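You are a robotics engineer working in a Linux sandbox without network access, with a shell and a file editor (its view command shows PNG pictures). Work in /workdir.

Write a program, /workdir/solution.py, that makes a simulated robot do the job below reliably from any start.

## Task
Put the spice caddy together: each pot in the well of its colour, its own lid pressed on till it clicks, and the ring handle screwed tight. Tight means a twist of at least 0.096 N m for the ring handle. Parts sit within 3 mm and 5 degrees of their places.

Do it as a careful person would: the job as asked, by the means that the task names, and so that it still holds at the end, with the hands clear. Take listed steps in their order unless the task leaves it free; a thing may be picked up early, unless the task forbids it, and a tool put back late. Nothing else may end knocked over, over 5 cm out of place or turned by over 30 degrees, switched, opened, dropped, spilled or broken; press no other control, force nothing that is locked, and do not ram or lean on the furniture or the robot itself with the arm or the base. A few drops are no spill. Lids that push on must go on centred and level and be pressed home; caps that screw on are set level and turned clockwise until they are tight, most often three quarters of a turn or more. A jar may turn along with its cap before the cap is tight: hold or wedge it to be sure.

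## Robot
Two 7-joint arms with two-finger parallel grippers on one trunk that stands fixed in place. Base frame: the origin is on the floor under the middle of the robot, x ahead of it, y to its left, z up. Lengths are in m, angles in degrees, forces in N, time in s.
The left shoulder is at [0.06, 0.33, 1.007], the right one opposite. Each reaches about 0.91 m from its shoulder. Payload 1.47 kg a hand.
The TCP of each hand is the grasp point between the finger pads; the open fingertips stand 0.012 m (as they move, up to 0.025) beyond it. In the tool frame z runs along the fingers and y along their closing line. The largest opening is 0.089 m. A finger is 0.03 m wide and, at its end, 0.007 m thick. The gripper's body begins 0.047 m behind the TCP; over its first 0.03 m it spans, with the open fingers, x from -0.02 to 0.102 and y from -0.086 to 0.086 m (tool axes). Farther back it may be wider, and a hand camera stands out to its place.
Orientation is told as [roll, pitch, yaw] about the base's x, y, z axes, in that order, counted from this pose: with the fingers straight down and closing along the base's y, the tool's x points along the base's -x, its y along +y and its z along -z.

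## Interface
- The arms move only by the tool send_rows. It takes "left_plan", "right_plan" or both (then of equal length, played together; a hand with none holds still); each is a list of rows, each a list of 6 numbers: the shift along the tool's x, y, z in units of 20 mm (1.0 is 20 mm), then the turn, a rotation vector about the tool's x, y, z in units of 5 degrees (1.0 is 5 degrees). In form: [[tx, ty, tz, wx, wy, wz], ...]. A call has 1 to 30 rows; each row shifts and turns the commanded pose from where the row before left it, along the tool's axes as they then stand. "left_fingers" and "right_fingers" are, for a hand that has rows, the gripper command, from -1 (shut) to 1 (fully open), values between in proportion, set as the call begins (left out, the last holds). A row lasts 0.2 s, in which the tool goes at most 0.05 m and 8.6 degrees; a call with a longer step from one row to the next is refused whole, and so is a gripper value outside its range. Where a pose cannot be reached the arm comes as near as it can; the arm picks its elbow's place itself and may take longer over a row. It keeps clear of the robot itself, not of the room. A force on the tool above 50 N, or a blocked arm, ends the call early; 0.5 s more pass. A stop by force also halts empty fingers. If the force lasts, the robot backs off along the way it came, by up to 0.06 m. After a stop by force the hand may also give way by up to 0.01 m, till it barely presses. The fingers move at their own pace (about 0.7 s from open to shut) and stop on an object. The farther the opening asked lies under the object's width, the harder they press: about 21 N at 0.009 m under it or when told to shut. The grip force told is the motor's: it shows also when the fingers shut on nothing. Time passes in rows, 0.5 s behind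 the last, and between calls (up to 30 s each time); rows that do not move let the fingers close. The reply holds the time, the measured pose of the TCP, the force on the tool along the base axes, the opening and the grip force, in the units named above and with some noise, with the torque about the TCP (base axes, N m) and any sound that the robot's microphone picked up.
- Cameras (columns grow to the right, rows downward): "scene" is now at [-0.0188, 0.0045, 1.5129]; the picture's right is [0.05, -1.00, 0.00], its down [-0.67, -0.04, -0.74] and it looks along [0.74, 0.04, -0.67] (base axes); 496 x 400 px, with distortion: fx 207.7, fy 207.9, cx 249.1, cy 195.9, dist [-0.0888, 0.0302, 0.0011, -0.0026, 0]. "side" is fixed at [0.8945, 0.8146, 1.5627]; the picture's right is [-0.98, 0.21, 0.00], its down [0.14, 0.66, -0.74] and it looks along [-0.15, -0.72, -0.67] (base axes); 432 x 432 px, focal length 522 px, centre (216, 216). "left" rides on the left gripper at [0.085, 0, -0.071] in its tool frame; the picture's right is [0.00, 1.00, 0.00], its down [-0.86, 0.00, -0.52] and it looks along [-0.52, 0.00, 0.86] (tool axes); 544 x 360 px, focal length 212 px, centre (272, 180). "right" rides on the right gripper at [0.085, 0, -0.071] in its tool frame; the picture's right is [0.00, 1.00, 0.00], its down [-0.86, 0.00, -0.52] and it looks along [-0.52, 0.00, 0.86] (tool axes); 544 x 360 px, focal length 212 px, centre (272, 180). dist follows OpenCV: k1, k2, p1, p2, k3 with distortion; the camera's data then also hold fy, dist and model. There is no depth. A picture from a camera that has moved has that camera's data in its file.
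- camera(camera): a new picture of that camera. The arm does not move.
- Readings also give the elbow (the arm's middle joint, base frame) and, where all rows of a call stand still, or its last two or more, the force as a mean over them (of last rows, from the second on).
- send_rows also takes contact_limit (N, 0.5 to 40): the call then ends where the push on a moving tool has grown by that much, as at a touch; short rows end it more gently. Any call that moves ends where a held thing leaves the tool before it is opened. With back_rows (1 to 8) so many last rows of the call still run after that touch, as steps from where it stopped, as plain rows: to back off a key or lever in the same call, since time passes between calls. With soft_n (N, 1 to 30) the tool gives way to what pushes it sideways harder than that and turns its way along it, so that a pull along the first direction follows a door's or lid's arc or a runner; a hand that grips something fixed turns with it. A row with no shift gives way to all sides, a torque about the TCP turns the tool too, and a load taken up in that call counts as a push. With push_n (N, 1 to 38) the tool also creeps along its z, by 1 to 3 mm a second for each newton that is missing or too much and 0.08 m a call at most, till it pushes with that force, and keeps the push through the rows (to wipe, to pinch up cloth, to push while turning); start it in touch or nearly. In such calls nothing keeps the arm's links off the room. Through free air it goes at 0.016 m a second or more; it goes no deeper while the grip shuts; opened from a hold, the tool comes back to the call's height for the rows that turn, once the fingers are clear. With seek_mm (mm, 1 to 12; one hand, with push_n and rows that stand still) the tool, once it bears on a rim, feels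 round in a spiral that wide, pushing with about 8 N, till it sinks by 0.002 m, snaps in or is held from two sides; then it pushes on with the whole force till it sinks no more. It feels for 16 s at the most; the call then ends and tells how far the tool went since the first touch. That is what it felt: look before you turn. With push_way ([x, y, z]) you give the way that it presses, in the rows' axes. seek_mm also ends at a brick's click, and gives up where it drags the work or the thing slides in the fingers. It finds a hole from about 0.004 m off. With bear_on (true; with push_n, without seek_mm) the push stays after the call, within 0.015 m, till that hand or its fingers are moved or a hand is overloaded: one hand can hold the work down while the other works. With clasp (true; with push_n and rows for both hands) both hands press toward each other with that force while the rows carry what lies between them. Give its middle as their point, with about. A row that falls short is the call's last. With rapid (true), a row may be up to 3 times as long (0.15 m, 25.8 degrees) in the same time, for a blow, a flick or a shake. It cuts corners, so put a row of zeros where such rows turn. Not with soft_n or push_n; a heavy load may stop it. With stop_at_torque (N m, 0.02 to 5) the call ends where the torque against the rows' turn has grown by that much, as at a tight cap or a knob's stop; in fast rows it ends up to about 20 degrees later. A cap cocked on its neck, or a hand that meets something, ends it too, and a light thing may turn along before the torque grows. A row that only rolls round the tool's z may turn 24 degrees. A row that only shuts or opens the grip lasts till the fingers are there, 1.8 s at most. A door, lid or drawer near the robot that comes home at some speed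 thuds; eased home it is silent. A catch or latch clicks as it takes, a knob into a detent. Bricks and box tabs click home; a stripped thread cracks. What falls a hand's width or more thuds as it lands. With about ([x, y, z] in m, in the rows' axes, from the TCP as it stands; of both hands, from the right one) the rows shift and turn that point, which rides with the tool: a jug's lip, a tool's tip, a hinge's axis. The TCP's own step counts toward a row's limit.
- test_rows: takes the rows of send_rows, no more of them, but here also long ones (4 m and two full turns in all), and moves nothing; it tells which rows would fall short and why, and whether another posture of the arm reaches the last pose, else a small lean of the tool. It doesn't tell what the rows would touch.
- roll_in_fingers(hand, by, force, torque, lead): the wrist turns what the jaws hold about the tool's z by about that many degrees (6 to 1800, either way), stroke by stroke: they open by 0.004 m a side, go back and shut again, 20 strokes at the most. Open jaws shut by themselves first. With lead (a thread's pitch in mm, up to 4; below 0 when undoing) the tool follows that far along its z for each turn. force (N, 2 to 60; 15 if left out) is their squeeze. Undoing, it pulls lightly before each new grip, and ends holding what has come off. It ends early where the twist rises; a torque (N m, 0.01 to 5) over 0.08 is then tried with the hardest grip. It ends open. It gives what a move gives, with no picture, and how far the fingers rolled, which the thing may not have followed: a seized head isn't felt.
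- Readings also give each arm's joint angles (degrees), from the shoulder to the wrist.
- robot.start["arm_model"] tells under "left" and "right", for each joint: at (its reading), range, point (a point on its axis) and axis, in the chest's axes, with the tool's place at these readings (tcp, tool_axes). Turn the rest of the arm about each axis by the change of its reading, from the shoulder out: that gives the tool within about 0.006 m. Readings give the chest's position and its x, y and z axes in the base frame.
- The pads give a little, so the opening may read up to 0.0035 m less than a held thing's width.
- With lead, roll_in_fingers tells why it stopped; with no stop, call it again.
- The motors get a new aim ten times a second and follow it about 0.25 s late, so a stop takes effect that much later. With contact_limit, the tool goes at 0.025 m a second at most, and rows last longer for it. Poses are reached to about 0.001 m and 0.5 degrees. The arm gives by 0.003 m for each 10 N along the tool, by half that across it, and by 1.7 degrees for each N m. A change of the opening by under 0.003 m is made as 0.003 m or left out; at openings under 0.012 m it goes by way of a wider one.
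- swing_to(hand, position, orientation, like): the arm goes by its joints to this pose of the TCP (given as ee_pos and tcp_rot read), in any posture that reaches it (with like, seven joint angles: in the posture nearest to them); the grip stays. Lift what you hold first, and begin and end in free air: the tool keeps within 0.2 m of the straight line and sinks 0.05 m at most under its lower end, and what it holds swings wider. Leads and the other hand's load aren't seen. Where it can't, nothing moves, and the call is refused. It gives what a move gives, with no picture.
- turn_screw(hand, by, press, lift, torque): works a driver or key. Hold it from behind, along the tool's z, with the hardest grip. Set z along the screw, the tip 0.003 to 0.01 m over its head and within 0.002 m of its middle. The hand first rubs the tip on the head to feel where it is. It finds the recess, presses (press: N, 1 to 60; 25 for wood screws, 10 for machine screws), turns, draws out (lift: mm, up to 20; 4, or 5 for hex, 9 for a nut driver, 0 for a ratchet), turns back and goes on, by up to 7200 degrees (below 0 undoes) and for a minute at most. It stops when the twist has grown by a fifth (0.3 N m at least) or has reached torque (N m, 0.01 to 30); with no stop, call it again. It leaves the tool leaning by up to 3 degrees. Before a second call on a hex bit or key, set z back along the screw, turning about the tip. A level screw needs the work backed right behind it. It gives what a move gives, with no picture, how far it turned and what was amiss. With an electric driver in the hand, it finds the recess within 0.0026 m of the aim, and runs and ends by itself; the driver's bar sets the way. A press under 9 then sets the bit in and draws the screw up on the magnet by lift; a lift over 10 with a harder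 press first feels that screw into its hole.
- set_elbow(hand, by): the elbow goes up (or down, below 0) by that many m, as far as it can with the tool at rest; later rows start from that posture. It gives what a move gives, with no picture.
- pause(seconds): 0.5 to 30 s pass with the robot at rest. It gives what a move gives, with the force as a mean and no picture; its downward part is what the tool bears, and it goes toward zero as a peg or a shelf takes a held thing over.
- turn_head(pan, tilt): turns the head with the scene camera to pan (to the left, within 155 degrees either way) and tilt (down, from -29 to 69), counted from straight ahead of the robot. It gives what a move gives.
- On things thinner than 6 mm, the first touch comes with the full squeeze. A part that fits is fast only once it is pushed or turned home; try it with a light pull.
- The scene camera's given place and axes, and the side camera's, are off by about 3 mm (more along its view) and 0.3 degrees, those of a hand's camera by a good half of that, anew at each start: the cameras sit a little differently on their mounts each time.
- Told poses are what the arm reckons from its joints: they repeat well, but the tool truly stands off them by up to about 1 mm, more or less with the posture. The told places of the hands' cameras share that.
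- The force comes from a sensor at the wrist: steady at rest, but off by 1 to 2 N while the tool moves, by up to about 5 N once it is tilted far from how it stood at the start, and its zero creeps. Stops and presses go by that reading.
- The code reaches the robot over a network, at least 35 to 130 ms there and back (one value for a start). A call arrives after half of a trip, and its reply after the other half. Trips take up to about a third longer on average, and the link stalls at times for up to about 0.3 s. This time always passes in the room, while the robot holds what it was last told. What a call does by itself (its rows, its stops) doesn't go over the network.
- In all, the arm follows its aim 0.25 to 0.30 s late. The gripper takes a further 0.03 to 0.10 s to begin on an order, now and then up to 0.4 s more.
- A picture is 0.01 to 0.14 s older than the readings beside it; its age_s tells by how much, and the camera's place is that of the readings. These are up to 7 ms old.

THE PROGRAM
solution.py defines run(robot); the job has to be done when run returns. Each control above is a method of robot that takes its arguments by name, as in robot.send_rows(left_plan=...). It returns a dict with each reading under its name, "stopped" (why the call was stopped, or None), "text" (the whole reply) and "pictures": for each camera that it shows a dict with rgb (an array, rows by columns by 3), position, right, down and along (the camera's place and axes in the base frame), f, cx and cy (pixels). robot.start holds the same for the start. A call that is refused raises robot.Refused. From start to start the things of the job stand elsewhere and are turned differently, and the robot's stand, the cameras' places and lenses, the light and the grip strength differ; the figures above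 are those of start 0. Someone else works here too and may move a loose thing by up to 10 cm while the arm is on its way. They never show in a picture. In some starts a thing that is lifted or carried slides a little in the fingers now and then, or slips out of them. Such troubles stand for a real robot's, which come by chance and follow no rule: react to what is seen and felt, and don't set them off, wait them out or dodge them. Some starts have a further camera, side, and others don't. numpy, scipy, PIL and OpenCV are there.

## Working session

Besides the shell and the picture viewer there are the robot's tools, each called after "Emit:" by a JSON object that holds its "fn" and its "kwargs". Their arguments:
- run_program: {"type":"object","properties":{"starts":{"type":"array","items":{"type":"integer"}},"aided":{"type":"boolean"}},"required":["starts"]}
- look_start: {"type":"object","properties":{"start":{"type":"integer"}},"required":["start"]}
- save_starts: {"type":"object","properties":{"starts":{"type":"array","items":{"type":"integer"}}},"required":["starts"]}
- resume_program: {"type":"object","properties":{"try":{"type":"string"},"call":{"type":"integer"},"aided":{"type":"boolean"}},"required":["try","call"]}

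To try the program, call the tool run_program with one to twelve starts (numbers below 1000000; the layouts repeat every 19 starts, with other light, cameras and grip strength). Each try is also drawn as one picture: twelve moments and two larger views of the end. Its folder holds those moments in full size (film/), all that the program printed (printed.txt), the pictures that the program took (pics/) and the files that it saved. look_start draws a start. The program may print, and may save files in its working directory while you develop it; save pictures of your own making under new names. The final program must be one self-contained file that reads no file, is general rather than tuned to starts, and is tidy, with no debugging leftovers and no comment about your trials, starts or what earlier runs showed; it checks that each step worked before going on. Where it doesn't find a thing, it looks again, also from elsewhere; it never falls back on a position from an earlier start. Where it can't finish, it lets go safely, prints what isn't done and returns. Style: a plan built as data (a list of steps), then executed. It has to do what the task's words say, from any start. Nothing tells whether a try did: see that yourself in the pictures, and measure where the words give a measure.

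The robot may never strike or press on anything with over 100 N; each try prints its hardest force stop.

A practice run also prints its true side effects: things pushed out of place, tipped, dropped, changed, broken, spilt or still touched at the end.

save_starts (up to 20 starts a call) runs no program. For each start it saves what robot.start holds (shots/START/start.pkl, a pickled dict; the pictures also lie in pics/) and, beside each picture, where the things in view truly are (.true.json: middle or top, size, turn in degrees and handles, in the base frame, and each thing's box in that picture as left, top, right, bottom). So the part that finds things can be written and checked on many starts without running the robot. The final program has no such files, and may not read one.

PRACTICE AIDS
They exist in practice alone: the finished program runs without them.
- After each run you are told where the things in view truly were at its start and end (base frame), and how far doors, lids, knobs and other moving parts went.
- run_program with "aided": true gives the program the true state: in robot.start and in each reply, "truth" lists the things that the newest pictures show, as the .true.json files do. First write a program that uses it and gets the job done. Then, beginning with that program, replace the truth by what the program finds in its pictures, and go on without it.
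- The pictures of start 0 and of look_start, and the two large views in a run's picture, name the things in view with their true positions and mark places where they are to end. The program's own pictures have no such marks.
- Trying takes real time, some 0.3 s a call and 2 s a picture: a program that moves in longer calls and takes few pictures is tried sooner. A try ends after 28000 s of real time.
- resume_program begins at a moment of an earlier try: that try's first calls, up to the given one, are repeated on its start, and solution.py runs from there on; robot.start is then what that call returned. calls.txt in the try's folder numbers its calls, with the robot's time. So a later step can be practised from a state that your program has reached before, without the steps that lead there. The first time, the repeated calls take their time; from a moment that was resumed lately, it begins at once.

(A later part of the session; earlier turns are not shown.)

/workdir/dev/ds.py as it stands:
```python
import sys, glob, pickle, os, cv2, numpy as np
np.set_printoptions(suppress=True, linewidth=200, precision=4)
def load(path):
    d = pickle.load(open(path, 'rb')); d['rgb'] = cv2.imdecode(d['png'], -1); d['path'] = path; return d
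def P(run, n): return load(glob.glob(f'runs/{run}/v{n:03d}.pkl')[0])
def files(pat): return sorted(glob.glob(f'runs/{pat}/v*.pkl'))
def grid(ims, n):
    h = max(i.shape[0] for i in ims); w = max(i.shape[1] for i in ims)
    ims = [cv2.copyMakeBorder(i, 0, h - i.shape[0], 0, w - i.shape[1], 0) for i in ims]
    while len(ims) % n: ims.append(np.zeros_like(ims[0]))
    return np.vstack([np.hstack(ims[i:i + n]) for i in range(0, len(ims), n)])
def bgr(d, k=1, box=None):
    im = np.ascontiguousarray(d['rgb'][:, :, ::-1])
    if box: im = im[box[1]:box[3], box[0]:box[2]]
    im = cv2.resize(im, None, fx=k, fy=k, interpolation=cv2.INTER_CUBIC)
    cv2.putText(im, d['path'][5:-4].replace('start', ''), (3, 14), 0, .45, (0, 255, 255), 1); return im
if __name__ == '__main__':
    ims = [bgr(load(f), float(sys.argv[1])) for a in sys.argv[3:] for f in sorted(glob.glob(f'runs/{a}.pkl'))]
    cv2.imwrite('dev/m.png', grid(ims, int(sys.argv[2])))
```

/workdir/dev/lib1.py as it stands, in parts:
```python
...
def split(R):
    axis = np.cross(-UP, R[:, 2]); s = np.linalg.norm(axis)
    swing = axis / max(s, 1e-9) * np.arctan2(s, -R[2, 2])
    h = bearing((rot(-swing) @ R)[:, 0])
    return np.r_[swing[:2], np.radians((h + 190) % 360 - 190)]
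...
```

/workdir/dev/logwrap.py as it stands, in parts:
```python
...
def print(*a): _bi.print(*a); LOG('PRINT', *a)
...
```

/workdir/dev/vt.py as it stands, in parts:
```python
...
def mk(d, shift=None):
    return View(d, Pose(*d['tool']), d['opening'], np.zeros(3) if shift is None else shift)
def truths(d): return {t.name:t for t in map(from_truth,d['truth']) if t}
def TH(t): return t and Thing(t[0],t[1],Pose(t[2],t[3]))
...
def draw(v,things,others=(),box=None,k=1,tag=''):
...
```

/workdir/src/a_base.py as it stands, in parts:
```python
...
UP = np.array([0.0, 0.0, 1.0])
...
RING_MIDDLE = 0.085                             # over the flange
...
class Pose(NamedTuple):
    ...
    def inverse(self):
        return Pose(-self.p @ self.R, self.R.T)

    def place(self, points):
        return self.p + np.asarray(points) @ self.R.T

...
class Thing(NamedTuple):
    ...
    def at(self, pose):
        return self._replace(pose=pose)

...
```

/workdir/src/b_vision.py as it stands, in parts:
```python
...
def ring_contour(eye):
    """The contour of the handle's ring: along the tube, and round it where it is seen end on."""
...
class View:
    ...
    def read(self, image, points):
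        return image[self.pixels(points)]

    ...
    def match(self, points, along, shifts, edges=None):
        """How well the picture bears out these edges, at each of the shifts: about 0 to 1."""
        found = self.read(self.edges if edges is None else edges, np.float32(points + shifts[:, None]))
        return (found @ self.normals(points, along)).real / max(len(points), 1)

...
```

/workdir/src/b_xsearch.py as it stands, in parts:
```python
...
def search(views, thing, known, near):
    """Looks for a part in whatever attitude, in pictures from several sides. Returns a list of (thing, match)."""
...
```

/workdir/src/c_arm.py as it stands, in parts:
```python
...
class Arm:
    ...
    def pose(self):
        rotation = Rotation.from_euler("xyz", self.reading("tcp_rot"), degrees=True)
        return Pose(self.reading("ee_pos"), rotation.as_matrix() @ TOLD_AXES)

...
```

```bash
cd /workdir; sh dev/sum $(cd runs; ls -d 027*)
```

```text
## 027_start1
246:175 glide<pick<take r t=329.7 [762.0, -346.5, 828.9] [0.2, 31.0, -180.0] F [1.5, 0.1, 0.4] Mz 0.01 o 0.0 J [-13, 39, 12, 99, -22, 12, 14]  ['stopped in row 4 (right hand): the held thing left the 
247:PRINT press the green lid on: the right arm stopped: stopped in row 4 (right hand): the held thing left the tool; the commanded pose is now the measured one
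284:   PICK handle right cost 10.4 w=0.01556 spin 0.0 tilt 56 roll -15 head -70 -> tilt -39 roll 0 head 75 lean 0 at [ 0.675 -0.3    0.75 ]
298:   PICK handle right cost 1.6 w=0.007 spin 0.0 tilt 20 roll 0 head -0 -> tilt 20 roll 0 head 69 lean 0 at [ 0.68  -0.056  0.763]
440:PRINT The spice caddy is together.
## 027_start11
82:PRINT put the red pot in its well: the red pot is not where it was
259:   PICK handle right cost 10.5 w=0.01556 spin 0.0 tilt 25 roll -0 head 14 -> tilt 25 roll 0 head 120 lean 95 at [ 0.701 -0.245  0.761]
274:   PICK handle left cost 5.6 w=0.01556 spin 0.0 tilt 56 roll 0 head -60 -> tilt -39 roll -0 head 75 lean 0 at [ 0.625 -0.175  0.75 ]
292:   PICK handle left cost 2.0 w=0.007 spin 0.0 tilt 20 roll 0 head -15 -> tilt 20 roll 0 head 21 lean 0 at [0.724 0.041 0.763]
423:PRINT The spice caddy is together.
## 027_start14
56:39 glide<pick<take l t=69.5 [690.9, 310.8, 822.2] [-0.1, 31.0, 180.0] F [0.1, -0.2, 0.3] Mz 0.01 o 0.04 J [-16, 30, 14, 115, -44, 6, 37]  ['stopped in row 4 (left hand): the held thing left the too
57:PRINT put the white pot in its well: the left arm stopped: stopped in row 4 (left hand): the held thing left the tool; the commanded pose is now the measured one
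74:51 glide<pick<take l t=88.4 [692.1, 312.0, 821.9] [0.1, 30.7, 150.0] F [-0.1, -0.3, 0.4] Mz 0.01 o 0.0 J [-33, 35, 34, 114, -1, 11, -38]  ['stopped in row 4 (left hand): the held thing left the too
75:PRINT put the white pot in its well: the left arm stopped: stopped in row 4 (left hand): the held thing left the tool; the commanded pose is now the measured one
89:   V finds [(0.62, [694, 315, 770]), (0.61, [694, 315, 770])]
90:   V SEARCH white pot tilt 0 [694. 315. 770.] rests [(0, [-0.8, 0.0, 0.0])]
144:PRINT put the red pot in its well: something is in the way of the red pot
150:PRINT freeing the left hand: something is in the way of the red pot
155:PRINT freeing the left hand: something is in the way of the red pot
160:PRINT freeing the left hand: something is in the way of the red pot
165:PRINT freeing the left hand: something is in the way of the red pot
352:   PICK handle right cost 10.2 w=0.01556 spin 0.0 tilt 25 roll -0 head 9 -> tilt 25 roll 0 head 105 lean 95 at [ 0.613 -0.1    0.761]
366:   PICK handle left cost 4.8 w=0.01556 spin 0.0 tilt 56 roll -0 head -75 -> tilt -39 roll 0 head -120 lean 0 at [ 0.625 -0.025  0.75 ]
383:   PICK handle left cost 1.5 w=0.007 spin 0.0 tilt 20 roll 0 head -30 -> tilt 20 roll 0 head 30 lean 0 at [0.727 0.154 0.763]
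405:PRINT set the ring handle on the stud: something is in the way of the handle
411:PRINT freeing the left hand: something is in the way of the handle
417:PRINT freeing the left hand: something is in the way of the handle
423:PRINT freeing the left hand: something is in the way of the handle
429:PRINT freeing the left hand: something is in the way of the handle
452:   PICK handle left cost 9.3 w=0.01556 spin 0.0 tilt 56 roll -10 head -110 -> tilt -39 roll 0 head -115 lean 0 at [0.625 0.025 0.75 ]
457:PRINT set the ring handle on the stud: the handle is not where it was
479:   PICK handle left cost 10.3 w=0.01556 spin 0.0 tilt 56 roll -10 head -108 -> tilt -39 roll -0 head -115 lean 0 at [0.625 0.025 0.75 ]
484:PRINT set the ring handle on the stud: the handle is not where it was
499:   PICK handle right cost 6.2 w=0.01556 spin 0.0 tilt 56 roll 0 head 95 -> tilt -39 roll -0 head -75 lean 0 at [ 0.65 -0.05  0.75]
504:PRINT set the ring handle on the stud: the handle is not where it was
528:   V finds [(0.49, [637, -18, 801]), (0.49, [637, -18, 801])]
529:   V SEARCH handle tilt 0 [637. -18. 802.] rests [(0, [0.1, 0.1, 0.0])]
530:   PICK handle left cost 2.5 w=0.007 spin 0.0 tilt 20 roll 0 head -31 -> tilt 20 roll 0 head 30 lean 0 at [0.718 0.15  0.763]
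539:389 glide<pick<take l t=772.3 [632.4, -14.9, 880.7] [0.0, 19.9, 148.2] F [0.0, -0.3, 0.7] Mz 0.02 o 0.0 J [-8, 42, 49, 94, -45, 42, 26]  ['stopped in row 4 (left hand): the held thing left the too
540:PRINT set the ring handle on the stud: the left arm stopped: stopped in row 4 (left hand): the held thing left the tool; the commanded pose is now the measured one
564:   V finds [(0.49, [636, -20, 801]), (0.49, [636, -20, 801])]
565:   V SEARCH handle tilt 0 [636. -20. 802.] rests [(0, [-0.4, 0.6, 0.0])]
566:   PICK handle left cost 3.6 w=0.007 spin 0.0 tilt 20 roll 0 head -35 -> tilt 20 roll 0 head 30 lean 0 at [0.718 0.15  0.763]
697:PRINT The spice caddy is together.
## 027_start15
244:   PICK handle right cost 10.8 w=0.01556 spin 0.0 tilt 25 roll -0 head -15 -> tilt 25 roll -0 head 135 lean 95 at [ 0.687 -0.287  0.761]
258:   PICK handle right cost 5.0 w=0.01556 spin 0.0 tilt 56 roll 0 head -45 -> tilt -39 roll 0 head -75 lean 0 at [ 0.65 -0.25  0.75]
273:   PICK handle right cost 1.6 w=0.007 spin 0.0 tilt 20 roll 0 head 15 -> tilt 20 roll 0 head 69 lean 0 at [ 0.686 -0.048  0.763]
410:PRINT The spice caddy is together.
## 027_start17
243:   PICK handle right cost 11.5 w=0.01556 spin 0.0 tilt 35 roll -0 head 72 -> tilt 35 roll 0 head 90 lean 95 at [ 0.675 -0.127  0.761]
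257:   PICK handle left cost 5.3 w=0.01556 spin 0.0 tilt 56 roll -0 head -90 -> tilt -39 roll 0 head -120 lean 0 at [ 0.625 -0.025  0.75 ]
272:   PICK handle left cost 1.5 w=0.007 spin 0.0 tilt 20 roll 0 head -30 -> tilt 20 roll 0 head 30 lean 0 at [0.673 0.167 0.763]
399:PRINT The spice caddy is together.
## 027_start18
241:   PICK handle right cost 12.5 w=0.01556 spin 0.0 tilt 45 roll -5 head -50 -> tilt 45 roll 0 head 15 lean 95 at [ 0.8   -0.087  0.761]
258:   PICK handle right cost 4.8 w=0.01556 spin 0.0 tilt 56 roll -0 head 14 -> tilt -39 roll 0 head 75 lean 0 at [ 0.6  -0.15  0.75]
272:   PICK handle left cost 2.0 w=0.007 spin 0.0 tilt 20 roll 0 head -15 -> tilt 20 roll 0 head 24 lean 0 at [0.712 0.08  0.763]
410:PRINT The spice caddy is together.
## 027_start19
248:   PICK handle right cost 6.0 w=0.01556 spin 0.0 tilt 56 roll -0 head 78 -> tilt -39 roll 0 head 75 lean 0 at [ 0.625 -0.175  0.75 ]
257:181 glide<pick<take r t=309.5 [778.3, -106.8, 809.1] [-0.1, 55.9, -103.0] F [1.6, -0.1, -1.6] Mz 0.19 o 0.0 J [-18, 70, 44, 66, 22, 42, -96]  ['stopped in row 4 (right hand): the held thing left t
258:PRINT set the ring handle on the stud: the right arm stopped: stopped in row 4 (right hand): the held thing left the tool; the commanded pose is now the measured one
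266:   PICK handle right cost 7.0 w=0.01556 spin 0.0 tilt 56 roll -0 head 83 -> tilt -39 roll -0 head 75 lean 0 at [ 0.625 -0.175  0.75 ]
280:   PICK handle left cost 2.0 w=0.007 spin 0.0 tilt 20 roll 0 head -15 -> tilt 20 roll 0 head 23 lean 0 at [0.709 0.062 0.763]
408:PRINT The spice caddy is together.
## 027_start2
243:   PICK handle right cost 5.6 w=0.01556 spin 0.0 tilt 56 roll 0 head 76 -> tilt -39 roll 0 head -75 lean 0 at [ 0.7  -0.2   0.75]
257:   PICK handle right cost 1.6 w=0.007 spin 0.0 tilt 20 roll 0 head 15 -> tilt 20 roll 0 head 71 lean 0 at [ 0.698 -0.017  0.763]
390:PRINT The spice caddy is together.
## 027_start32
77:PRINT put the red pot in its well: the red pot is not where it was
258:   PICK handle right cost 10.9 w=0.01556 spin 0.0 tilt 25 roll -0 head 47 -> tilt 25 roll 0 head 120 lean 95 at [ 0.701 -0.17   0.761]
272:   PICK handle left cost 5.1 w=0.01556 spin 0.0 tilt 56 roll 0 head -60 -> tilt -39 roll 0 head -135 lean 0 at [ 0.6  -0.1   0.75]
289:   PICK handle left cost 1.6 w=0.007 spin 0.0 tilt 20 roll 0 head -45 -> tilt 20 roll 0 head 21 lean 0 at [0.667 0.056 0.763]
431:PRINT The spice caddy is together.
## 027_start9
28:20 glide<travel<sight_seat r t=45.1 [707.9, -114.6, 845.9] [-0.1, 30.9, -165.0] F [0.6, 0.2, 0.0] Mz 0.0 o 0.0 J [16, 34, 2, 105, -12, 11, 13]  ['stopped in row 12 (right hand): the held thing left
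29:PRINT put the blue pot in its well: the right arm stopped: stopped in row 12 (right hand): the held thing left the tool; the commanded pose is now the measured one
62:   V finds [(0.49, [671, -58, 778]), (0.49, [671, -58, 778])]
63:   V SEARCH blue pot tilt 18 [671. -58. 778.]  [(18, [-0.6, -0.4, -0.5])]
64:   PICK blue pot right cost 3.2 w=0.05 spin 0 tilt 0 roll 3 head 76 -> tilt -17 roll 0 head 15 lean 0 at [ 0.575 -0.125  0.75 ]
306:   PICK handle right cost 9.2 w=0.01556 spin 0.0 tilt 25 roll -0 head -63 -> tilt 25 roll -0 head 0 lean 95 at [ 0.752 -0.3    0.761]
320:   PICK handle right cost 4.2 w=0.01556 spin 0.0 tilt 56 roll 0 head -0 -> tilt -39 roll 0 head 90 lean 0 at [ 0.7  -0.3   0.75]
334:   PICK handle right cost 1.6 w=0.007 spin 0.0 tilt 20 roll 0 head -0 -> tilt 20 roll 0 head 67 lean 0 at [ 0.718 -0.065  0.763]
466:PRINT The spice caddy is together.
```

```bash
cd /workdir && sed -n '120,178p;383,460p' runs/027_start14/log.txt | cut -c1-215 | sed 's/ J \[[^]]*\]//'
```

```text
   V found {'plate': [725, 154], 'red pot': [576, 405], 'green pot': [732, 412], 'green lid': [616, -14], 'blue lid': [665, -136], 'red lid': [795, -68], 'handle': [550, -65], 'white lid': [705, -15]}
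   PICK red pot left cost 0.7 w=0.05 spin 0.0 tilt 31 roll 0 head 15 -> tilt 31 roll 0 head -15 lean 0 at [0.682 0.18  0.754]
84 glide<rise<unfold l t=170.6 [568.0, 319.6, 1079.8] [0.1, 28.1, 179.9] F [0.4, 0.1, 0.3] Mz -0.01 o 0.0888 {'fingers': 1.0}  cpu=2.2
85 unfold<travel<pick l t=174.4 [469.6, 440.1, 1070.1] [0.0, 31.0, 180.0] F [0.0, 0.0, 0.3] Mz -0.02 o 0.0888   
86 glide<travel<pick l t=176.9 [574.3, 404.1, 847.1] [0.2, 31.0, -164.8] F [0.0, -0.1, 0.3] Mz -0.01 o 0.0888 {'fingers': 1.0}  
87 camera left sight<pick<take 
   V refine red pot stands m=0.66 err [-0.1, -0.3, 0.0] tilt 0
88 glide<pick<take l t=178.2 [574.0, 405.2, 837.6] [0.2, 31.0, -164.8] F [0.6, 0.4, 0.3] Mz -0.02 o 0.0637 {'fingers': 0.44}  
89 lower<pick<take l t=181.0 [574.4, 405.8, 792.5] [0.2, 31.0, -164.8] F [0.3, 0.0, 0.4] Mz -0.01 o 0.0637 {'contact_limit': 8}  
90 camera left sight<pick<take 
   V refine red pot stands m=0.62 err [-0.2, -0.3, 0.0] tilt 0
91 fingers<pick<take l t=182.8 [574.6, 405.6, 792.9] [-0.4, 31.1, -165.2] F [0.1, 0.3, 3.2] Mz -0.03 o 0.0504 {'fingers': -1.0}  
92 glide<pick<take l t=184.4 [574.8, 405.6, 822.2] [-0.3, 31.1, -165.1] F [0.4, 0.1, -1.6] Mz -0.01 o 0.0504   
93 glide<travel<sight_seat l t=187.3 [632.6, 193.6, 847.4] [-0.2, 30.9, 164.7] F [0.3, 0.1, -1.6] Mz -0.02 o 0.0504   
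94 camera left sight_seat<insert<seat_pot 
   V in_hand red pot  m=0.63 err [0.3, 0.3, 0.9] tilt 0
   V refit_plate plate stands m=0.60 err [-0.5, 0.1, 0.0] yaw -0.1 tilt 0
95 glide<travel<insert l t=190.4 [680.7, 180.0, 812.9] [-0.5, 31.3, 164.6] F [0.1, 0.3, 2.5] Mz -0.03 o 0.0504   
96 rest<insert<seat_pot l t=191.6 [680.7, 180.0, 812.9] [-0.5, 31.3, 164.6] F [0.5, -0.1, 3.0] Mz -0.03 o 0.0504   
97 lower<insert<seat_pot l t=193.0 [680.4, 180.3, 812.7] [-0.4, 31.1, 164.7] F [-0.2, 0.3, 1.6] Mz -0.01 o 0.0504 {'contact_limit': 8} ["stopped in row 4 (left hand): the force on the
98 bear<insert<seat_pot l t=194.5 [680.4, 180.3, 812.7] [-0.5, 31.2, 164.6] F [-0.1, 0.2, 2.8] Mz 0.0 o 0.0504   
99 bear<insert<seat_pot l t=195.9 [680.4, 180.3, 812.7] [-0.4, 31.3, 164.6] F [-1.4, 0.8, 6.0] Mz -0.01 o 0.0504   
100 camera left insert<seat_pot<action 
   V in_hand red pot  m=0.32 err [0.4, -0.4, 9.7] tilt 0
PRINT put the red pot in its well: something is in the way of the red pot
101 rest<free_hand<recover l t=197.4 [680.4, 180.3, 812.7] [-0.4, 31.3, 164.6] F [-1.3, 0.7, 5.8] Mz -0.02 o 0.0504   
102 lower<put_back<free_hand l t=199.1 [680.3, 180.5, 828.1] [-0.4, 31.1, 164.7] F [0.0, 0.1, -1.6] Mz 0.0 o 0.0504 {'contact_limit': 8}  
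103 glide<travel<set_down l t=202.2 [573.0, 404.1, 810.1] [-0.4, 31.0, -165.0] F [0.0, 0.1, -1.3] Mz -0.01 o 0.0504   
104 glide<travel<set_down l t=203.2 [572.6, 405.5, 813.6] [-0.4, 31.4, -165.6] F [0.0, 0.0, -1.4] Mz -0.01 o 0.0504   
105 lower<set_down<put_back l t=204.8 [572.7, 405.6, 808.5] [-0.4, 31.5, -165.5] F [0.2, 0.1, 0.1] Mz 0.0 o 0.0504 {'contact_limit': 6} ["stopped in row 5 (left hand): the force on
PRINT freeing the left hand: something is in the way of the red pot
106 rest<free_hand<recover l t=206.1 [572.8, 405.6, 808.5] [-0.4, 31.5, -165.5] F [-0.1, 0.0, 0.3] Mz -0.02 o 0.0504   
107 lower<put_back<free_hand l t=207.8 [573.3, 405.4, 828.2] [-0.5, 30.9, -165.5] F [0.3, 0.1, -1.4] Mz -0.01 o 0.0504 {'contact_limit': 8}  
108 glide<travel<set_down l t=209.5 [621.7, 374.5, 813.8] [-0.5, 31.0, -165.5] F [-0.2, 0.6, -1.2] Mz -0.05 o 0.0504   
109 lower<set_down<put_back l t=211.2 [623.1, 374.3, 808.4] [-0.4, 31.3, -165.4] F [-0.6, 0.4, 0.6] Mz -0.03 o 0.0504 {'contact_limit': 6} ["stopped in row 5 (left hand): the force 
PRINT freeing the left hand: something is in the way of the red pot
110 rest<free_hand<recover l t=212.4 [622.3, 374.4, 808.6] [-0.4, 31.3, -165.4] F [0.4, 0.4, 0.2] Mz -0.02 o 0.0504   
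111 lower<put_back<free_hand l t=214.1 [622.3, 374.5, 828.0] [-0.4, 31.2, -165.5] F [0.0, 0.5, -1.5] Mz -0.04 o 0.0504 {'contact_limit': 8}  
112 glide<travel<set_down l t=215.6 [622.6, 349.7, 814.1] [-0.4, 31.2, -165.4] F [-0.2, -0.2, -1.6] Mz -0.01 o 0.0504   
113 lower<set_down<put_back l t=217.2 [622.8, 349.4, 808.6] [-0.4, 31.6, -165.4] F [-0.8, 0.3, 1.3] Mz -0.03 o 0.0504 {'contact_limit': 6} ["stopped in row 5 (left hand): the force 
PRINT freeing the left hand: something is in the way of the red pot
114 rest<free_hand<recover l t=218.4 [622.3, 349.7, 808.5] [-0.4, 31.2, -165.4] F [0.4, 0.5, 0.1] Mz -0.04 o 0.0504   
115 lower<put_back<free_hand l t=220.1 [622.0, 349.0, 828.5] [-0.4, 31.1, -165.4] F [0.2, 0.0, -1.5] Mz 0.0 o 0.0504 {'contact_limit': 8}  
116 glide<travel<set_down l t=222.4 [648.4, 349.6, 814.1] [-0.4, 31.1, -165.4] F [0.2, 0.1, -1.8] Mz -0.01 o 0.0504   
117 lower<set_down<put_back l t=224.0 [648.7, 348.5, 808.5] [-0.4, 31.2, -165.4] F [-0.1, 0.3, 0.4] Mz -0.02 o 0.0504 {'contact_limit': 6} ["stopped in row 5 (left hand): the force o
PRINT freeing the left hand: something is in the way of the red pot
118 rest<free_hand<recover l t=225.2 [647.5, 348.9, 808.5] [-0.4, 31.2, -165.4] F [0.2, 0.1, 0.3] Mz -0.02 o 0.0504   
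119 lower<free_hand<recover l t=226.3 [647.7, 349.1, 808.4] [-0.4, 31.2, -165.4] F [0.1, 0.4, 0.8] Mz -0.01 o 0.0504 {'contact_limit': 6} ["stopped in row 2 (left hand): the force on
120 fingers<let_go<free_hand l t=228.2 [647.8, 349.0, 807.6] [-0.4, 31.1, -165.4] F [0.2, 0.1, 0.4] Mz 0.0 o 0.0621 {'fingers': 0.4}  
121 glide<rise<let_go l t=229.4 [647.0, 349.2, 876.7] [-0.4, 31.1, -165.4] F [0.3, 0.3, 0.4] Mz -0.03 o 0.0621   
122 glide<rise<let_go l t=230.4 [647.9, 349.4, 879.1] [-0.4, 31.1, -165.4] F [0.0, 0.3, 0.4] Mz -0.03 o 0.0621   
123 glide<rise<free_hand l t=231.7 [647.4, 348.4, 959.1] [-0.4, 31.2, -165.4] F [0.0, 0.2, 0.8] Mz -0.02 o 0.0621   
124 glide<rise<free_hand r t=232.7 [470.2, -440.0, 1070.0] [0.0, 30.7, 179.9] F [0.4, 0.0, 0.6] Mz -0.01 o 0.0888   
===== put the red pot in its well
125 glide<travel<look_from l t=235.2 [568.3, 319.6, 1047.7] [-0.2, 28.1, -180.0] F [-0.1, 0.2, 0.4] Mz -0.03 o 0.0888 {'fingers': 1.0}  
126 camera left look_from<survey<find 
   V found {'plate': [725, 154], 'green lid': [616, -14], 'green pot': [733, 412], 'red pot': [649, 350], 'blue lid': [665, -136], 'handle': [550, -66], 'red lid': [795, -68], 'white lid': [705, -15]}
   PICK red pot left cost 0.6 w=0.05 spin 0.0 tilt 31 roll 0 head 0 -> tilt 31 roll 0 head -15 lean 0 at [0.682 0.179 0.754]
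127 glide<travel<pick l t=240.1 [646.9, 350.0, 847.1] [-0.1, 31.0, 179.9] F [-0.1, 0.2, 0.4] Mz -0.02 o 0.0888 {'fingers': 1.0}  cpu=2.6
   PICK handle left cost 1.5 w=0.007 spin 0.0 tilt 20 roll 0 head -30 -> tilt 20 roll 0 head 30 lean 0 at [0.727 0.154 0.763]
276 glide<travel<pick l t=518.9 [620.6, -22.6, 905.1] [0.0, 20.0, 150.0] F [-0.1, -0.1, 0.5] Mz 0.0 o 0.0888 {'fingers': 1.0}  
277 camera left sight<pick<take 
   V refine handle stands m=0.54 err [0.6, -0.6, 0.0] yaw 0.3 tilt 0
278 glide<pick<take l t=520.4 [619.7, -23.5, 894.2] [-0.1, 19.9, 150.2] F [-0.2, 0.0, 0.3] Mz -0.01 o 0.036 {'fingers': -0.19}  
279 lower<pick<take l t=523.0 [620.1, -24.1, 849.5] [-0.1, 19.9, 150.2] F [-0.1, 0.2, 0.4] Mz -0.03 o 0.036 {'contact_limit': 8}  
280 camera left sight<pick<take 
   V refine handle stands m=0.53 err [0.7, -0.4, 0.0] yaw 1.1 tilt 0
281 fingers<pick<take l t=524.6 [620.1, -24.1, 849.7] [-0.1, 19.9, 150.2] F [0.1, 0.3, 0.4] Mz -0.04 o 0.0064 {'fingers': -1.0}  
282 glide<pick<take l t=526.0 [619.5, -23.6, 880.5] [-0.1, 19.9, 150.2] F [-0.1, 0.1, -0.8] Mz -0.01 o 0.0064   
283 glide<travel<sight_seat l t=529.3 [641.2, 104.3, 937.4] [-0.2, 20.0, -150.7] F [0.0, 0.3, -0.4] Mz -0.03 o 0.0064   
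284 camera left sight_seat<insert<start_handle 
   V in_hand handle  m=0.20 err [0.7, 0.0, 19.7] yaw 1.2 tilt 0
   V refit_plate plate stands m=0.56 err [-0.4, -0.5, 0.0] yaw -0.3 tilt 0
285 glide<travel<insert l t=532.2 [721.8, 151.7, 882.0] [-0.1, 20.2, -150.7] F [-0.6, 0.8, 4.0] Mz -0.04 o 0.0064   
286 glide<travel<insert l t=533.3 [722.0, 151.7, 882.0] [-0.2, 20.1, -150.6] F [-2.9, 1.7, 8.6] Mz -0.03 o 0.0064   
287 rest<insert<start_handle l t=534.5 [722.0, 151.7, 882.0] [-0.2, 20.1, -150.6] F [-2.8, 1.7, 8.5] Mz -0.03 o 0.0064   
288 lower<insert<start_handle l t=535.9 [721.9, 151.6, 882.0] [-0.3, 20.1, -150.7] F [1.3, 2.3, 0.7] Mz -0.04 o 0.0064 {'contact_limit': 8} ["stopped in row 4 (left hand): the force o
289 bear<insert<start_handle l t=537.4 [721.9, 151.7, 882.0] [0.0, 20.0, -150.6] F [0.6, 2.8, 3.8] Mz -0.03 o 0.0064   
290 bear<insert<start_handle l t=538.8 [722.0, 151.7, 882.0] [0.0, 20.0, -150.6] F [-0.5, 3.1, 6.3] Mz -0.04 o 0.0064   
291 bear<insert<start_handle l t=540.3 [721.9, 151.7, 882.0] [0.1, 20.0, -150.5] F [0.9, 3.1, 8.3] Mz -0.03 o 0.0064   
292 bear<insert<start_handle l t=541.7 [722.0, 151.7, 882.0] [0.1, 19.9, -150.5] F [-2.7, 3.3, 11.5] Mz -0.03 o 0.0064   
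PRINT set the ring handle on the stud: something is in the way of the handle
293 rest<free_hand<recover l t=543.0 [722.0, 151.7, 882.0] [0.1, 19.9, -150.5] F [-2.7, 3.3, 11.5] Mz -0.01 o 0.0064   
294 lower<put_back<free_hand l t=544.6 [720.8, 150.8, 882.1] [-0.2, 19.7, -150.6] F [-0.7, 2.5, -0.5] Mz -0.01 o 0.0064 {'contact_limit': 8} ["stopped in row 5 (left hand): the force 
295 glide<travel<set_down l t=548.8 [620.4, -24.6, 869.2] [0.5, 19.7, 150.5] F [-1.0, 0.0, 4.3] Mz 0.0 o 0.0064   
296 glide<travel<set_down l t=549.8 [621.1, -24.6, 869.2] [0.0, 20.0, 150.3] F [-2.7, 0.4, 10.1] Mz -0.03 o 0.0064   
297 lower<set_down<put_back l t=551.2 [621.2, -24.6, 869.2] [0.0, 20.1, 150.3] F [0.5, -0.5, 0.7] Mz -0.03 o 0.0064 {'contact_limit': 6} ["stopped in row 4 (left hand): the force on 
PRINT freeing the left hand: something is in the way of the handle
298 rest<free_hand<recover l t=552.4 [620.1, -23.5, 869.0] [-0.1, 20.0, 150.3] F [0.2, -0.2, 0.7] Mz -0.01 o 0.0064   
299 lower<put_back<free_hand l t=554.0 [619.8, -23.9, 889.3] [0.0, 20.0, 150.3] F [0.4, 0.2, -0.6] Mz -0.03 o 0.0064 {'contact_limit': 8}  
300 glide<travel<set_down l t=555.5 [620.9, -23.5, 869.2] [0.1, 20.0, 150.3] F [-2.0, 0.9, 6.1] Mz -0.03 o 0.0064   
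301 glide<travel<set_down l t=556.6 [621.7, -23.4, 869.1] [-0.4, 20.5, 150.0] F [-2.4, 0.7, 11.6] Mz -0.03 o 0.0064   
302 lower<set_down<put_back l t=557.9 [621.6, -23.1, 869.1] [-0.2, 20.0, 150.0] F [-0.2, -0.2, 1.6] Mz -0.01 o 0.0064 {'contact_limit': 6} ["stopped in row 4 (left hand): the force o
PRINT freeing the left hand: something is in the way of the handle
303 rest<free_hand<recover l t=559.2 [620.4, -22.4, 869.2] [-0.5, 19.7, 149.9] F [0.3, -0.1, 0.7] Mz -0.03 o 0.0064   
304 lower<put_back<free_hand l t=560.8 [621.0, -22.0, 889.0] [-0.6, 19.7, 149.9] F [0.4, 0.3, -0.7] Mz -0.04 o 0.0064 {'contact_limit': 8}  
305 glide<travel<set_down l t=562.3 [620.8, -47.5, 869.1] [-0.5, 19.8, 149.9] F [-1.1, 0.4, 5.2] Mz -0.04 o 0.0064   
306 glide<travel<set_down l t=563.4 [621.9, -47.9, 869.0] [0.2, 19.9, 150.2] F [-1.9, 1.0, 9.6] Mz -0.02 o 0.0064   
307 lower<set_down<put_back l t=564.7 [622.5, -48.2, 869.0] [0.2, 19.9, 150.3] F [-0.2, 0.8, 1.0] Mz -0.04 o 0.0064 {'contact_limit': 6} ["stopped in row 4 (left hand): the force on 
PRINT freeing the left hand: something is in the way of the handle
308 rest<free_hand<recover l t=566.0 [621.4, -47.7, 869.0] [-0.2, 19.7, 150.1] F [0.2, -0.2, 0.9] Mz -0.02 o 0.0064   
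309 lower<put_back<free_hand l t=567.6 [620.9, -47.7, 888.8] [-0.3, 19.6, 150.1] F [0.1, 0.2, -0.8] Mz -0.03 o 0.0064 {'contact_limit': 8}  
310 glide<travel<set_down l t=569.3 [646.9, -22.5, 868.9] [-0.3, 19.7, 150.0] F [-1.1, 0.8, 5.3] Mz -0.02 o 0.0064   
311 glide<travel<set_down l t=570.5 [646.6, -22.6, 868.8] [0.0, 20.2, 150.4] F [-0.6, 1.0, 9.9] Mz -0.01 o 0.0064   
312 lower<set_down<put_back l t=571.8 [647.7, -23.2, 868.7] [0.1, 20.6, 150.4] F [0.1, 0.5, 0.5] Mz -0.02 o 0.0064 {'contact_limit': 6} ["stopped in row 4 (left hand): the force on t
PRINT freeing the left hand: something is in the way of the handle
313 rest<free_hand<recover l t=573.0 [647.6, -23.2, 868.7] [0.1, 20.7, 150.4] F [0.4, 0.4, 0.6] Mz -0.01 o 0.0064   
314 lower<free_hand<recover l t=574.2 [648.3, -23.8, 868.3] [0.1, 20.6, 150.4] F [-0.3, 0.5, 1.0] Mz -0.03 o 0.0064 {'contact_limit': 6} ["stopped in row 3 (left hand): the force on 
315 fingers<let_go<free_hand l t=575.5 [647.9, -23.4, 868.1] [0.6, 20.9, 150.6] F [0.1, 0.1, 0.5] Mz -0.02 o 0.0579 {'fingers': 0.3}  
316 glide<rise<let_go l t=576.9 [647.5, -22.7, 968.8] [0.1, 20.9, 150.5] F [0.0, 0.2, 0.5] Mz -0.02 o 0.0579   
317 glide<rise<free_hand l t=578.0 [647.7, -23.0, 969.8] [0.1, 20.9, 150.5] F [0.0, 0.2, 0.2] Mz -0.02 o 0.0579   
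318 glide<rise<free_hand r t=579.0 [470.4, -440.2, 1070.1] [0.3, 30.9, -179.9] F [-0.2, -0.1, 0.3] Mz 0.01 o 0.0883   
===== set the ring handle on the stud
319 glide<travel<look_from l t=582.0 [567.8, 120.8, 1046.8] [0.5, 27.8, -179.7] F [0.2, 0.0, 0.6] Mz -0.02 o 0.0888 {'fingers': 1.0}  
320 camera left look_from<survey<find 
   V found {'plate': [717, 151]}
321 glide<park<travel l t=586.3 [470.3, 440.7, 1068.9] [0.3, 31.0, -179.6] F [0.3, 0.1, 0.5] Mz -0.01 o 0.0888   cpu=1.4
322 glide<rise<unfold l t=587.4 [470.2, 440.6, 1079.7] [0.2, 31.0, -179.7] F [0.0, 0.1, 0.5] Mz -0.01 o 0.0888 {'fingers': 1.0}  
323 unfold<park<travel l t=589.4 [470.3, 440.1, 1069.9] [0.2, 31.0, -179.9] F [0.3, 0.4, 0.5] Mz -0.03 o 0.0888   
324 glide<travel<look_from r t=592.3 [568.4, -119.6, 1046.4] [0.1, 28.1, -179.9] F [-0.2, -0.2, 0.7] Mz 0.01 o 0.0883 {'fingers': 1.0}  
325 camera right look_from<survey<find 
   V found {'plate': [718, 150]}
326 glide<travel<look_from r t=595.5 [678.9, -200.8, 1047.2] [0.2, 27.8, 179.9] F [0.0, -0.3, 0.0] Mz 0.02 o 0.0883 {'fingers': 1.0}  cpu=1.0
327 camera right look_from<survey<find 
   V found {'plate': [718, 151]}
328 glide<travel<look_from r t=599.1 [567.8, -320.3, 1047.4] [0.0, 28.0, -180.0] F [0.2, -0.2, 0.5] Mz 0.01 o 0.0883 {'fingers': 1.0}  cpu=1.4
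329 camera right look_from<survey<find 
   V found {'plate': [718, 150], 'handle': [641, 21]}
   PICK handle left cost 9.3 w=0.01556 spin 0.0 tilt 56 roll -10 head -110 -> tilt -39 roll 0 head -115 lean 0 at [0.625 0.025 0.75 ]
330 glide<park<travel r t=606.9 [469.8, -440.0, 1070.0] [0.0, 31.0, -179.9] F [0.3, -0.2, 0.5] Mz 0.01 o 0.0883   cpu=5.6
331 glide<travel<pick l t=612.3 [626.7, 11.6, 835.3] [-17.7, 54.8, 69.9] F [0.2, -0.3, 0.6] Mz -0.04 o 0.0888 {'fingers': 1.0}  
332 camera left sight<pick<take 
   V refine handle  m=0.06 NONE
PRINT set the ring handle on the stud: the handle is not where it was
333 glide<rise<free_hand l t=614.0 [626.8, 12.3, 915.5] [-17.7, 54.7, 70.0] F [-0.1, -0.1, 0.4] Mz 0.0 o 0.0888   
334 glide<rise<free_hand r t=615.0 [470.1, -439.7, 1070.1] [0.0, 31.0, -179.8] F [-0.1, -0.3, 0.6] Mz 0.03 o 0.0883   
===== set the ring handle on the stud
```

```bash
cd /workdir && cat dev/slides.py | head -30; cat dev/vt.py | head -40; for r in runs/01[5-7]* runs/02[0-37]*; do grep -H 'V in_hand' $r/log.txt; done | python3 -c "
import sys,re
for l in sys.stdin:
    m=re.search(r'runs/(\S+)/log.*in_hand (\w+ ?\w*) .*m=(\S+) err \[(.*?)\]',l)
    if m:
        e=[float(x) for x in m.group(4).split(',')]
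        if max(map(abs,e))>1.8 or float(m.group(3))<.35: print(m.group(1),m.group(2),m.group(3),e,l.strip()[-18:])
"
```

```text
import sys; sys.path.insert(0,'dev')
from ds import *
H={'pot':.02,'lid':.019,'handle':.052}
for f in files(sys.argv[1]):
    d=pickle.load(open(f,'rb'))
    if not d['load']: continue
    k,c,p,R=d['load']; tp,tR=d['tool']
    w=tp+tR@(p+R[:,2]*H[k])
    nm={'pot':f'{c} spice pot','lid':f'{c} pot lid','handle':'ring handle'}[k]
    t=[t for t in d['truth'] if t['name']==nm]
    if not t: print(f,nm,'not in truth'); continue
    e=(np.array(t[0]['centre'])-w)*1e3; h=tR[:,0]*[1,1,0]; h/=np.linalg.norm(h)
    print(f[5:],nm,'fwd %.1f side %.1f up %.1f'%(e@h,e@np.cross([0,0,1],h),e[2]),'tilt',t[0].get('tilt'),'o',d['opening'])
import sys; sys.path.insert(0,'dev')
from ds import *
import time
exec(open('src/a_base.py').read()); exec(open('src/b_vision.py').read())
_t=open('dev/truthvision.py').read(); exec(_t[_t.index('def from_truth'):_t.index('def find_things')])
def mk(d, shift=None):
    return View(d, Pose(*d['tool']), d['opening'], np.zeros(3) if shift is None else shift)
def truths(d): return {t.name:t for t in map(from_truth,d['truth']) if t}
def TH(t): return t and Thing(t[0],t[1],Pose(t[2],t[3]))
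_cal={}
def cal(run,cam):
    if (run,cam) not in _cal:
        p=f'{run}/cal_{cam}.npy'
        if not os.path.exists(p):
            S=[camera_error(mk(d),d['opening']) for d in map(load,sorted(glob.glob(run+'/v*.pkl'))) if d['cam']==cam and d['opening']>.087 and not d['who'].startswith('survey')]
            np.save(p,np.median(S,axis=0) if S else np.zeros(3))
        _cal[run,cam]=np.load(p)
    return _cal[run,cam]
def mkc(d): return mk(d,cal(os.path.dirname(d['path']),d['cam']))
def draw(v,things,others=(),box=None,k=1,tag=''):
    im=np.ascontiguousarray(v.rgb[:,:,::-1].clip(0,255).astype(np.uint8)); im[~v.free]=im[~v.free]//2+np.uint8([60,0,0])
    if k!=1: im=cv2.resize(im,None,fx=k,fy=k)
    for t in things:
        p,a=edges_of(t,v.eye); s=v.shows(p,t,[*things,*others])
        for u in v.project(p[s]): cv2.circle(im,(int(u[0]*k),int(u[1]*k)),1,(255,0,255),-1) if k>=1 else im.__setitem__((min(max(int(u[1]*k),0),im.shape[0]-1),min(max(int(u[0]*k),0),im.shape[1]-1)),(255,0,255))
    if box is not None:
        c,h=(v.project(box[0])*k).astype(int),int(box[1]*k); im=cv2.copyMakeBorder(im,h,h,h,h,0)[max(c[1],0):max(c[1],0)+2*h,max(c[0],0):max(c[0],0)+2*h].copy()
    cv2.putText(im,tag,(3,14),0,.45,(0,255,255),1); return im
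017_start10 white pot 0.60 [0.4, -0.5, 2.1]  -0.5, 2.1] tilt 0
017_start10 green pot 0.62 [-0.0, -0.0, 1.9]  -0.0, 1.9] tilt 0
017_start6 handle  0.28 [0.4, -2.0, -0.5] .5] yaw 3.1 tilt 0
017_start7 handle  0.31 [0.5, 0.1, -0.7] 7] yaw -2.4 tilt 0
017_start8 handle  0.27 [0.2, -0.4, -0.1] 1] yaw -1.2 tilt 0
017_start9 handle  0.22 [1.6, 2.9, 3.1] .1] yaw 0.1 tilt 0
017_start9 handle  0.21 [0.7, 3.0, 3.6] 6] yaw -0.2 tilt 0
023_start3 handle  0.32 [0.9, 1.0, -0.2] 2] yaw -3.8 tilt 0
027_start1 white pot 0.56 [1.4, 0.2, 2.0] , 0.2, 2.0] tilt 0
027_start1 white pot 0.58 [1.9, 0.9, 2.8] , 0.9, 2.8] tilt 0
027_start1 blue lid 0.42 [1.3, 1.3, 3.0] , 1.3, 3.0] tilt 6
027_start1 white lid 0.49 [1.2, 1.4, 2.7] , 1.4, 2.7] tilt 1
027_start1 white lid 0.47 [0.5, 1.0, 2.4] , 1.0, 2.4] tilt 0
027_start1 green lid 0.58 [0.4, 0.8, 2.3] , 0.8, 2.3] tilt 0
027_start1 green lid 0.62 [0.9, 1.0, 3.3] , 1.0, 3.3] tilt 0
027_start11 handle  0.41 [2.7, 0.1, 5.0] 0] yaw -1.5 tilt 2
027_start14 red pot 0.32 [0.4, -0.4, 9.7]  -0.4, 9.7] tilt 0
027_start14 handle  0.20 [0.7, 0.0, 19.7] .7] yaw 1.2 tilt 0
027_start18 white pot 0.59 [1.2, 2.9, -0.3]  2.9, -0.3] tilt 0
027_start18 green pot 0.63 [0.4, 2.0, -0.3]  2.0, -0.3] tilt 0
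027_start2 handle  0.32 [-0.7, 0.5, 0.3] 3] yaw -2.7 tilt 0
```

```bash
cd /workdir && cat dev/ds.py; for r in 010 011 012 013 014 015 016 017 027; do python3 dev/slides.py $r 2>/dev/null; done | awk '{for(i=1;i<=NF;i++) if($i=="up") u=$(i+1); n++; if (u<-2.5) print} END{print n" pictures"}' | cut -c1-150
```

```text
import sys, glob, pickle, os, cv2, numpy as np
np.set_printoptions(suppress=True, linewidth=200, precision=4)
def load(path):
    d = pickle.load(open(path, 'rb')); d['rgb'] = cv2.imdecode(d['png'], -1); d['path'] = path; return d
def P(run, n): return load(glob.glob(f'runs/{run}/v{n:03d}.pkl')[0])
def files(pat): return sorted(glob.glob(f'runs/{pat}/v*.pkl'))
def grid(ims, n):
    h = max(i.shape[0] for i in ims); w = max(i.shape[1] for i in ims)
    ims = [cv2.copyMakeBorder(i, 0, h - i.shape[0], 0, w - i.shape[1], 0) for i in ims]
    while len(ims) % n: ims.append(np.zeros_like(ims[0]))
    return np.vstack([np.hstack(ims[i:i + n]) for i in range(0, len(ims), n)])
def bgr(d, k=1, box=None):
    im = np.ascontiguousarray(d['rgb'][:, :, ::-1])
    if box: im = im[box[1]:box[3], box[0]:box[2]]
    im = cv2.resize(im, None, fx=k, fy=k, interpolation=cv2.INTER_CUBIC)
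    cv2.putText(im, d['path'][5:-4].replace('start', ''), (3, 14), 0, .45, (0, 255, 255), 1); return im
if __name__ == '__main__':
    ims = [bgr(load(f), float(sys.argv[1])) for a in sys.argv[3:] for f in sorted(glob.glob(f'runs/{a}.pkl'))]
    cv2.imwrite('dev/m.png', grid(ims, int(sys.argv[2])))
 pictures
```

```bash
cd /workdir && cat > dev/t.py <<'EOF'
exec(open('dev/vt.py').read())
import re
ims=[]
for f in ['runs/027_start14/v284.pkl']+[f for r in ('027_start11','027_start2','017_start9') for f in sorted(glob.glob(f'runs/{r}/v*.pkl')) if (lambda d:d['load'] and d['load'][0]=='handle')(pickle.load(open(f,'rb')))][:4]:
    d=load(f); v=mk(d,d['shift']); L=TH(d['load']); t=L.at(v.tool@L.pose); T=truths(d)['handle']
    ims.append(np.vstack([draw(v,[],box=(t.pose.p+UP*.04,130),k=1,tag=f[5:]),draw(v,[t],box=(t.pose.p+UP*.04,130),k=1,tag=str(((T.middle-t.middle)*1e3).round(1)))]))
cv2.imwrite('dev/m.png',np.hstack(ims))
EOF
python3 dev/t.py
```

```text
(no output)
```

View /workdir/dev/m.png

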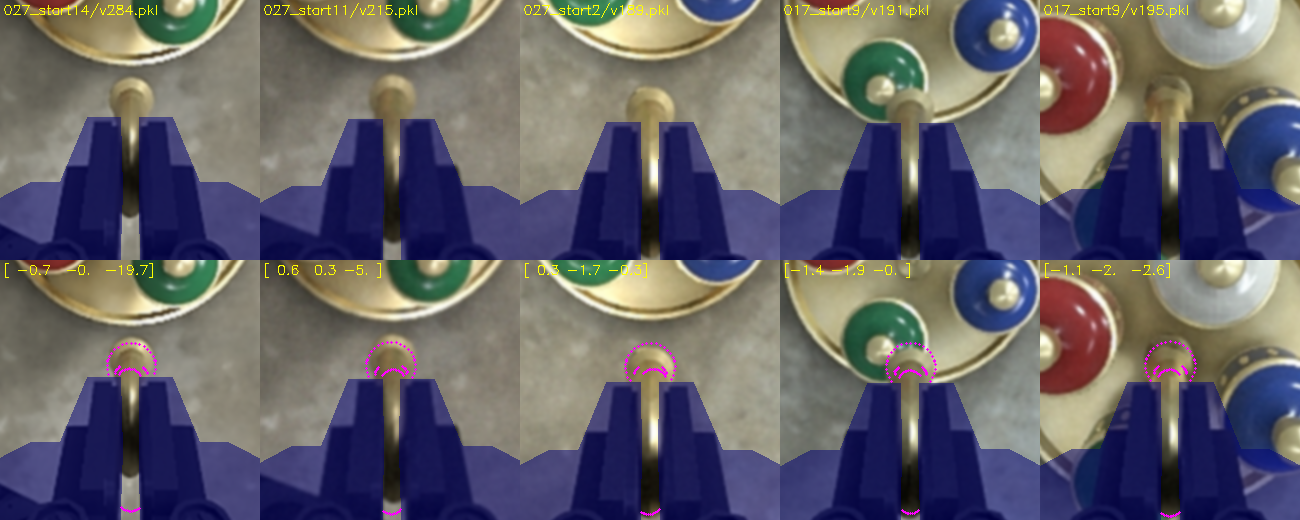

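```bash
cd /workdir && python3 dev/slides.py '0[0-2]*' 2>/dev/null | awk '{u=0; for(i=1;i<=NF;i++) if($i=="up") u=$(i+1); n++; if (u<-3.5) print} END{print n" pictures"}' | cut -c1-150; cat > dev/t.py <<'EOF'
exec(open('dev/vt.py').read())
for f in files('0[12]*'):
    d=pickle.load(open(f,'rb'))
    if not(d.get('load') and d['load'][0]=='handle' and 'shift' in d and d['truth']): continue
    d=load(f); v=mk(d,d['shift']); L=TH(d['load']); t=L.at(v.tool@L.pose); T=truths(d).get('handle')
    if T is None or not t.stands: continue
    lines=ring_contour(t.pose.inverse().place(v.eye))
    if len(lines)<3: print(f,'no end'); continue
    p,a=lines[2]; p,a=t.pose.place(p),a@t.pose.R.T; k=p[:,2]>t.pose.place(UP*RING_MIDDLE)[2]; p,a=p[k],a[k]
    S=np.arange(-.003,.026,.0005); m=v.match(p,a,-np.outer(S,UP),v.all_edges)
    print(f[5:],len(p),f'slide {S[m.argmax()]*1e3:.1f} m={m.max():.2f} 2nd {m[abs(S-S[m.argmax()])>.003].max():.2f}','true',((t.middle-T.middle)*1e3).round(1), f'tilt {np.degrees(np.arctan2(v.tool.R[2,0],-v.tool.R[2,2])):.0f}')
EOF
python3 dev/t.py
```

```text
015_start1/v139.pkl red pot lid fwd 0.9 side 0.5 up -5.2 tilt 0 o 0.016
015_start1/v181.pkl green pot lid fwd -0.3 side -0.2 up -5.6 tilt 1 o 0.016
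020_start12/v305.pkl ring handle fwd -790.4 side -336.2 up -993.7 tilt 95 o 0.0887
020_start12/v311.pkl ring handle fwd -700.4 side -320.7 up -853.6 tilt 95 o 0.0887
020_start12/v313.pkl ring handle fwd -800.0 side -449.9 up -853.6 tilt 95 o 0.0887
020_start12/v315.pkl ring handle fwd -801.2 side -191.7 up -853.2 tilt 95 o 0.0887
020_start3/v079.pkl blue spice pot fwd 138.2 side -78.0 up -249.1 tilt 13 o 0.0888
020_start3/v085.pkl blue spice pot fwd 137.2 side -279.1 up -249.0 tilt 13 o 0.0888
027_start11/v215.pkl ring handle fwd 0.7 side 0.1 up -5.0 tilt 2 o 0.0063
027_start14/v100.pkl red spice pot fwd 0.7 side 0.2 up -17.2 tilt 0 o 0.0504
027_start14/v284.pkl ring handle fwd -0.6 side 0.3 up -19.7 tilt 0 o 0.0064
027_start19/v121.pkl white pot lid fwd -0.1 side 0.3 up -5.3 tilt 0 o 0.0161
311 pictures
014_start17/v191.pkl 16 slide 1.0 m=0.62 2nd 0.23 true [-0.5 -0.9  0.4] tilt 20
015_start0/v189.pkl 16 slide 2.0 m=0.36 2nd 0.22 true [-1.4 -1.5  0. ] tilt 20
015_start1/v243.pkl 16 slide 16.5 m=0.08 2nd 0.07 true [0.  0.3 0.2] tilt 20
015_start2/v195.pkl 16 slide 2.0 m=0.31 2nd 0.21 true [ 0.3 -0.4  0.1] tilt 20
015_start3/v188.pkl 16 slide -3.0 m=0.20 2nd 0.08 true [ 0.2 -0.3  0.2] tilt 20
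016_start4/v195.pkl 16 slide 0.5 m=0.58 2nd 0.30 true [0.5 0.  0.2] tilt 20
016_start5/v187.pkl 16 slide 0.5 m=0.53 2nd 0.22 true [ 0.8  1.2 -0.2] tilt 20
017_start10/v193.pkl 16 slide 0.0 m=0.52 2nd 0.17 true [0.6 0.4 0.1] tilt 20
017_start6/v196.pkl 16 slide 0.0 m=0.55 2nd 0.36 true [ 0.1 -1.2  0. ] tilt 20
017_start7/v193.pkl 16 slide 0.0 m=0.27 2nd 0.15 true [-0.1  1.1  0.1] tilt 20
017_start8/v229.pkl 16 slide 0.0 m=0.48 2nd 0.16 true [0.  0.1 0.3] tilt 20
017_start9/v191.pkl 16 slide -2.0 m=0.48 2nd 0.16 true [1.4 1.9 0. ] tilt 20
017_start9/v195.pkl 16 slide 0.0 m=0.41 2nd 0.34 true [1.1 2.  2.6] tilt 20
019_start11/v187.pkl 16 slide -1.5 m=0.31 2nd 0.13 true [ 0.5  0.7 -0.4] tilt 26
019_start13/v216.pkl 16 slide 21.5 m=0.18 2nd 0.16 true [ 0.6  0.9 -0.3] tilt 20
019_start16/v218.pkl 16 slide 24.0 m=0.30 2nd 0.21 true [-0.7  0.2  0.7] tilt 20
020_start12/v305.pkl 16 slide 12.0 m=0.27 2nd 0.15 true [789.8 337.6 993.7] tilt 28
020_start12/v311.pkl 16 slide 14.5 m=0.26 2nd 0.18 true [700.9 319.5 853.6] tilt 28
020_start12/v313.pkl 16 slide 7.5 m=0.35 2nd 0.26 true [800.8 448.5 853.6] tilt 28
020_start12/v315.pkl 16 slide 5.5 m=0.31 2nd 0.14 true [801.9 188.9 853.2] tilt 28
023_start12/v263.pkl 16 slide 0.0 m=0.45 2nd 0.18 true [0.7 0.7 0.3] tilt 20
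023_start12/v321.pkl 16 slide -1.5 m=0.40 2nd 0.19 true [ 0.6  0.6 -0.6] tilt 20
023_start3/v340.pkl 16 slide 2.0 m=0.29 2nd 0.21 true [-0.   0.2 -0.2] tilt 20
023_start3/v373.pkl 16 slide 0.5 m=0.56 2nd 0.20 true [0.9 0.8 0.9] tilt 20
023_start5/v325.pkl 16 slide 0.5 m=0.35 2nd 0.09 true [0.6 0.9 0.8] tilt 20
026_start16/v066.pkl 16 slide -0.5 m=0.32 2nd 0.21 true [0.5 0.4 0.1] tilt 20
027_start1/v220.pkl 16 slide 0.0 m=0.53 2nd 0.22 true [0.8 0.4 0.1] tilt 20
027_start11/v215.pkl 16 slide 5.5 m=0.33 2nd 0.06 true [-0.6 -0.3  5. ] tilt 20
027_start14/v284.pkl 16 slide 18.0 m=0.40 2nd 0.19 true [ 0.7  0.  19.7] tilt 20
027_start14/v417.pkl 16 slide -1.0 m=0.58 2nd 0.29 true [ 0.1  0.6 -0.3] tilt 20
027_start15/v202.pkl 16 slide -1.0 m=0.56 2nd 0.22 true [0.4 0.2 0.7] tilt 20
027_start17/v201.pkl 16 slide 14.0 m=0.12 2nd 0.12 true [0.7 1.  0.2] tilt 20
027_start18/v201.pkl 16 slide -1.0 m=0.30 2nd 0.16 true [ 2.2  2.6 -0.1] tilt 20
027_start19/v207.pkl 16 slide -0.5 m=0.22 2nd 0.18 true [ 0.5  0.7 -0.3] tilt 20
027_start2/v189.pkl 16 slide -1.0 m=0.36 2nd 0.22 true [-0.3  1.7  0.3] tilt 20
027_start32/v213.pkl 16 slide -0.5 m=0.21 2nd 0.14 true [ 1.   0.6 -0.2] tilt 20
027_start9/v247.pkl 16 slide -1.5 m=0.53 2nd 0.14 true [ 0.1  1.2 -0.2] tilt 20
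```

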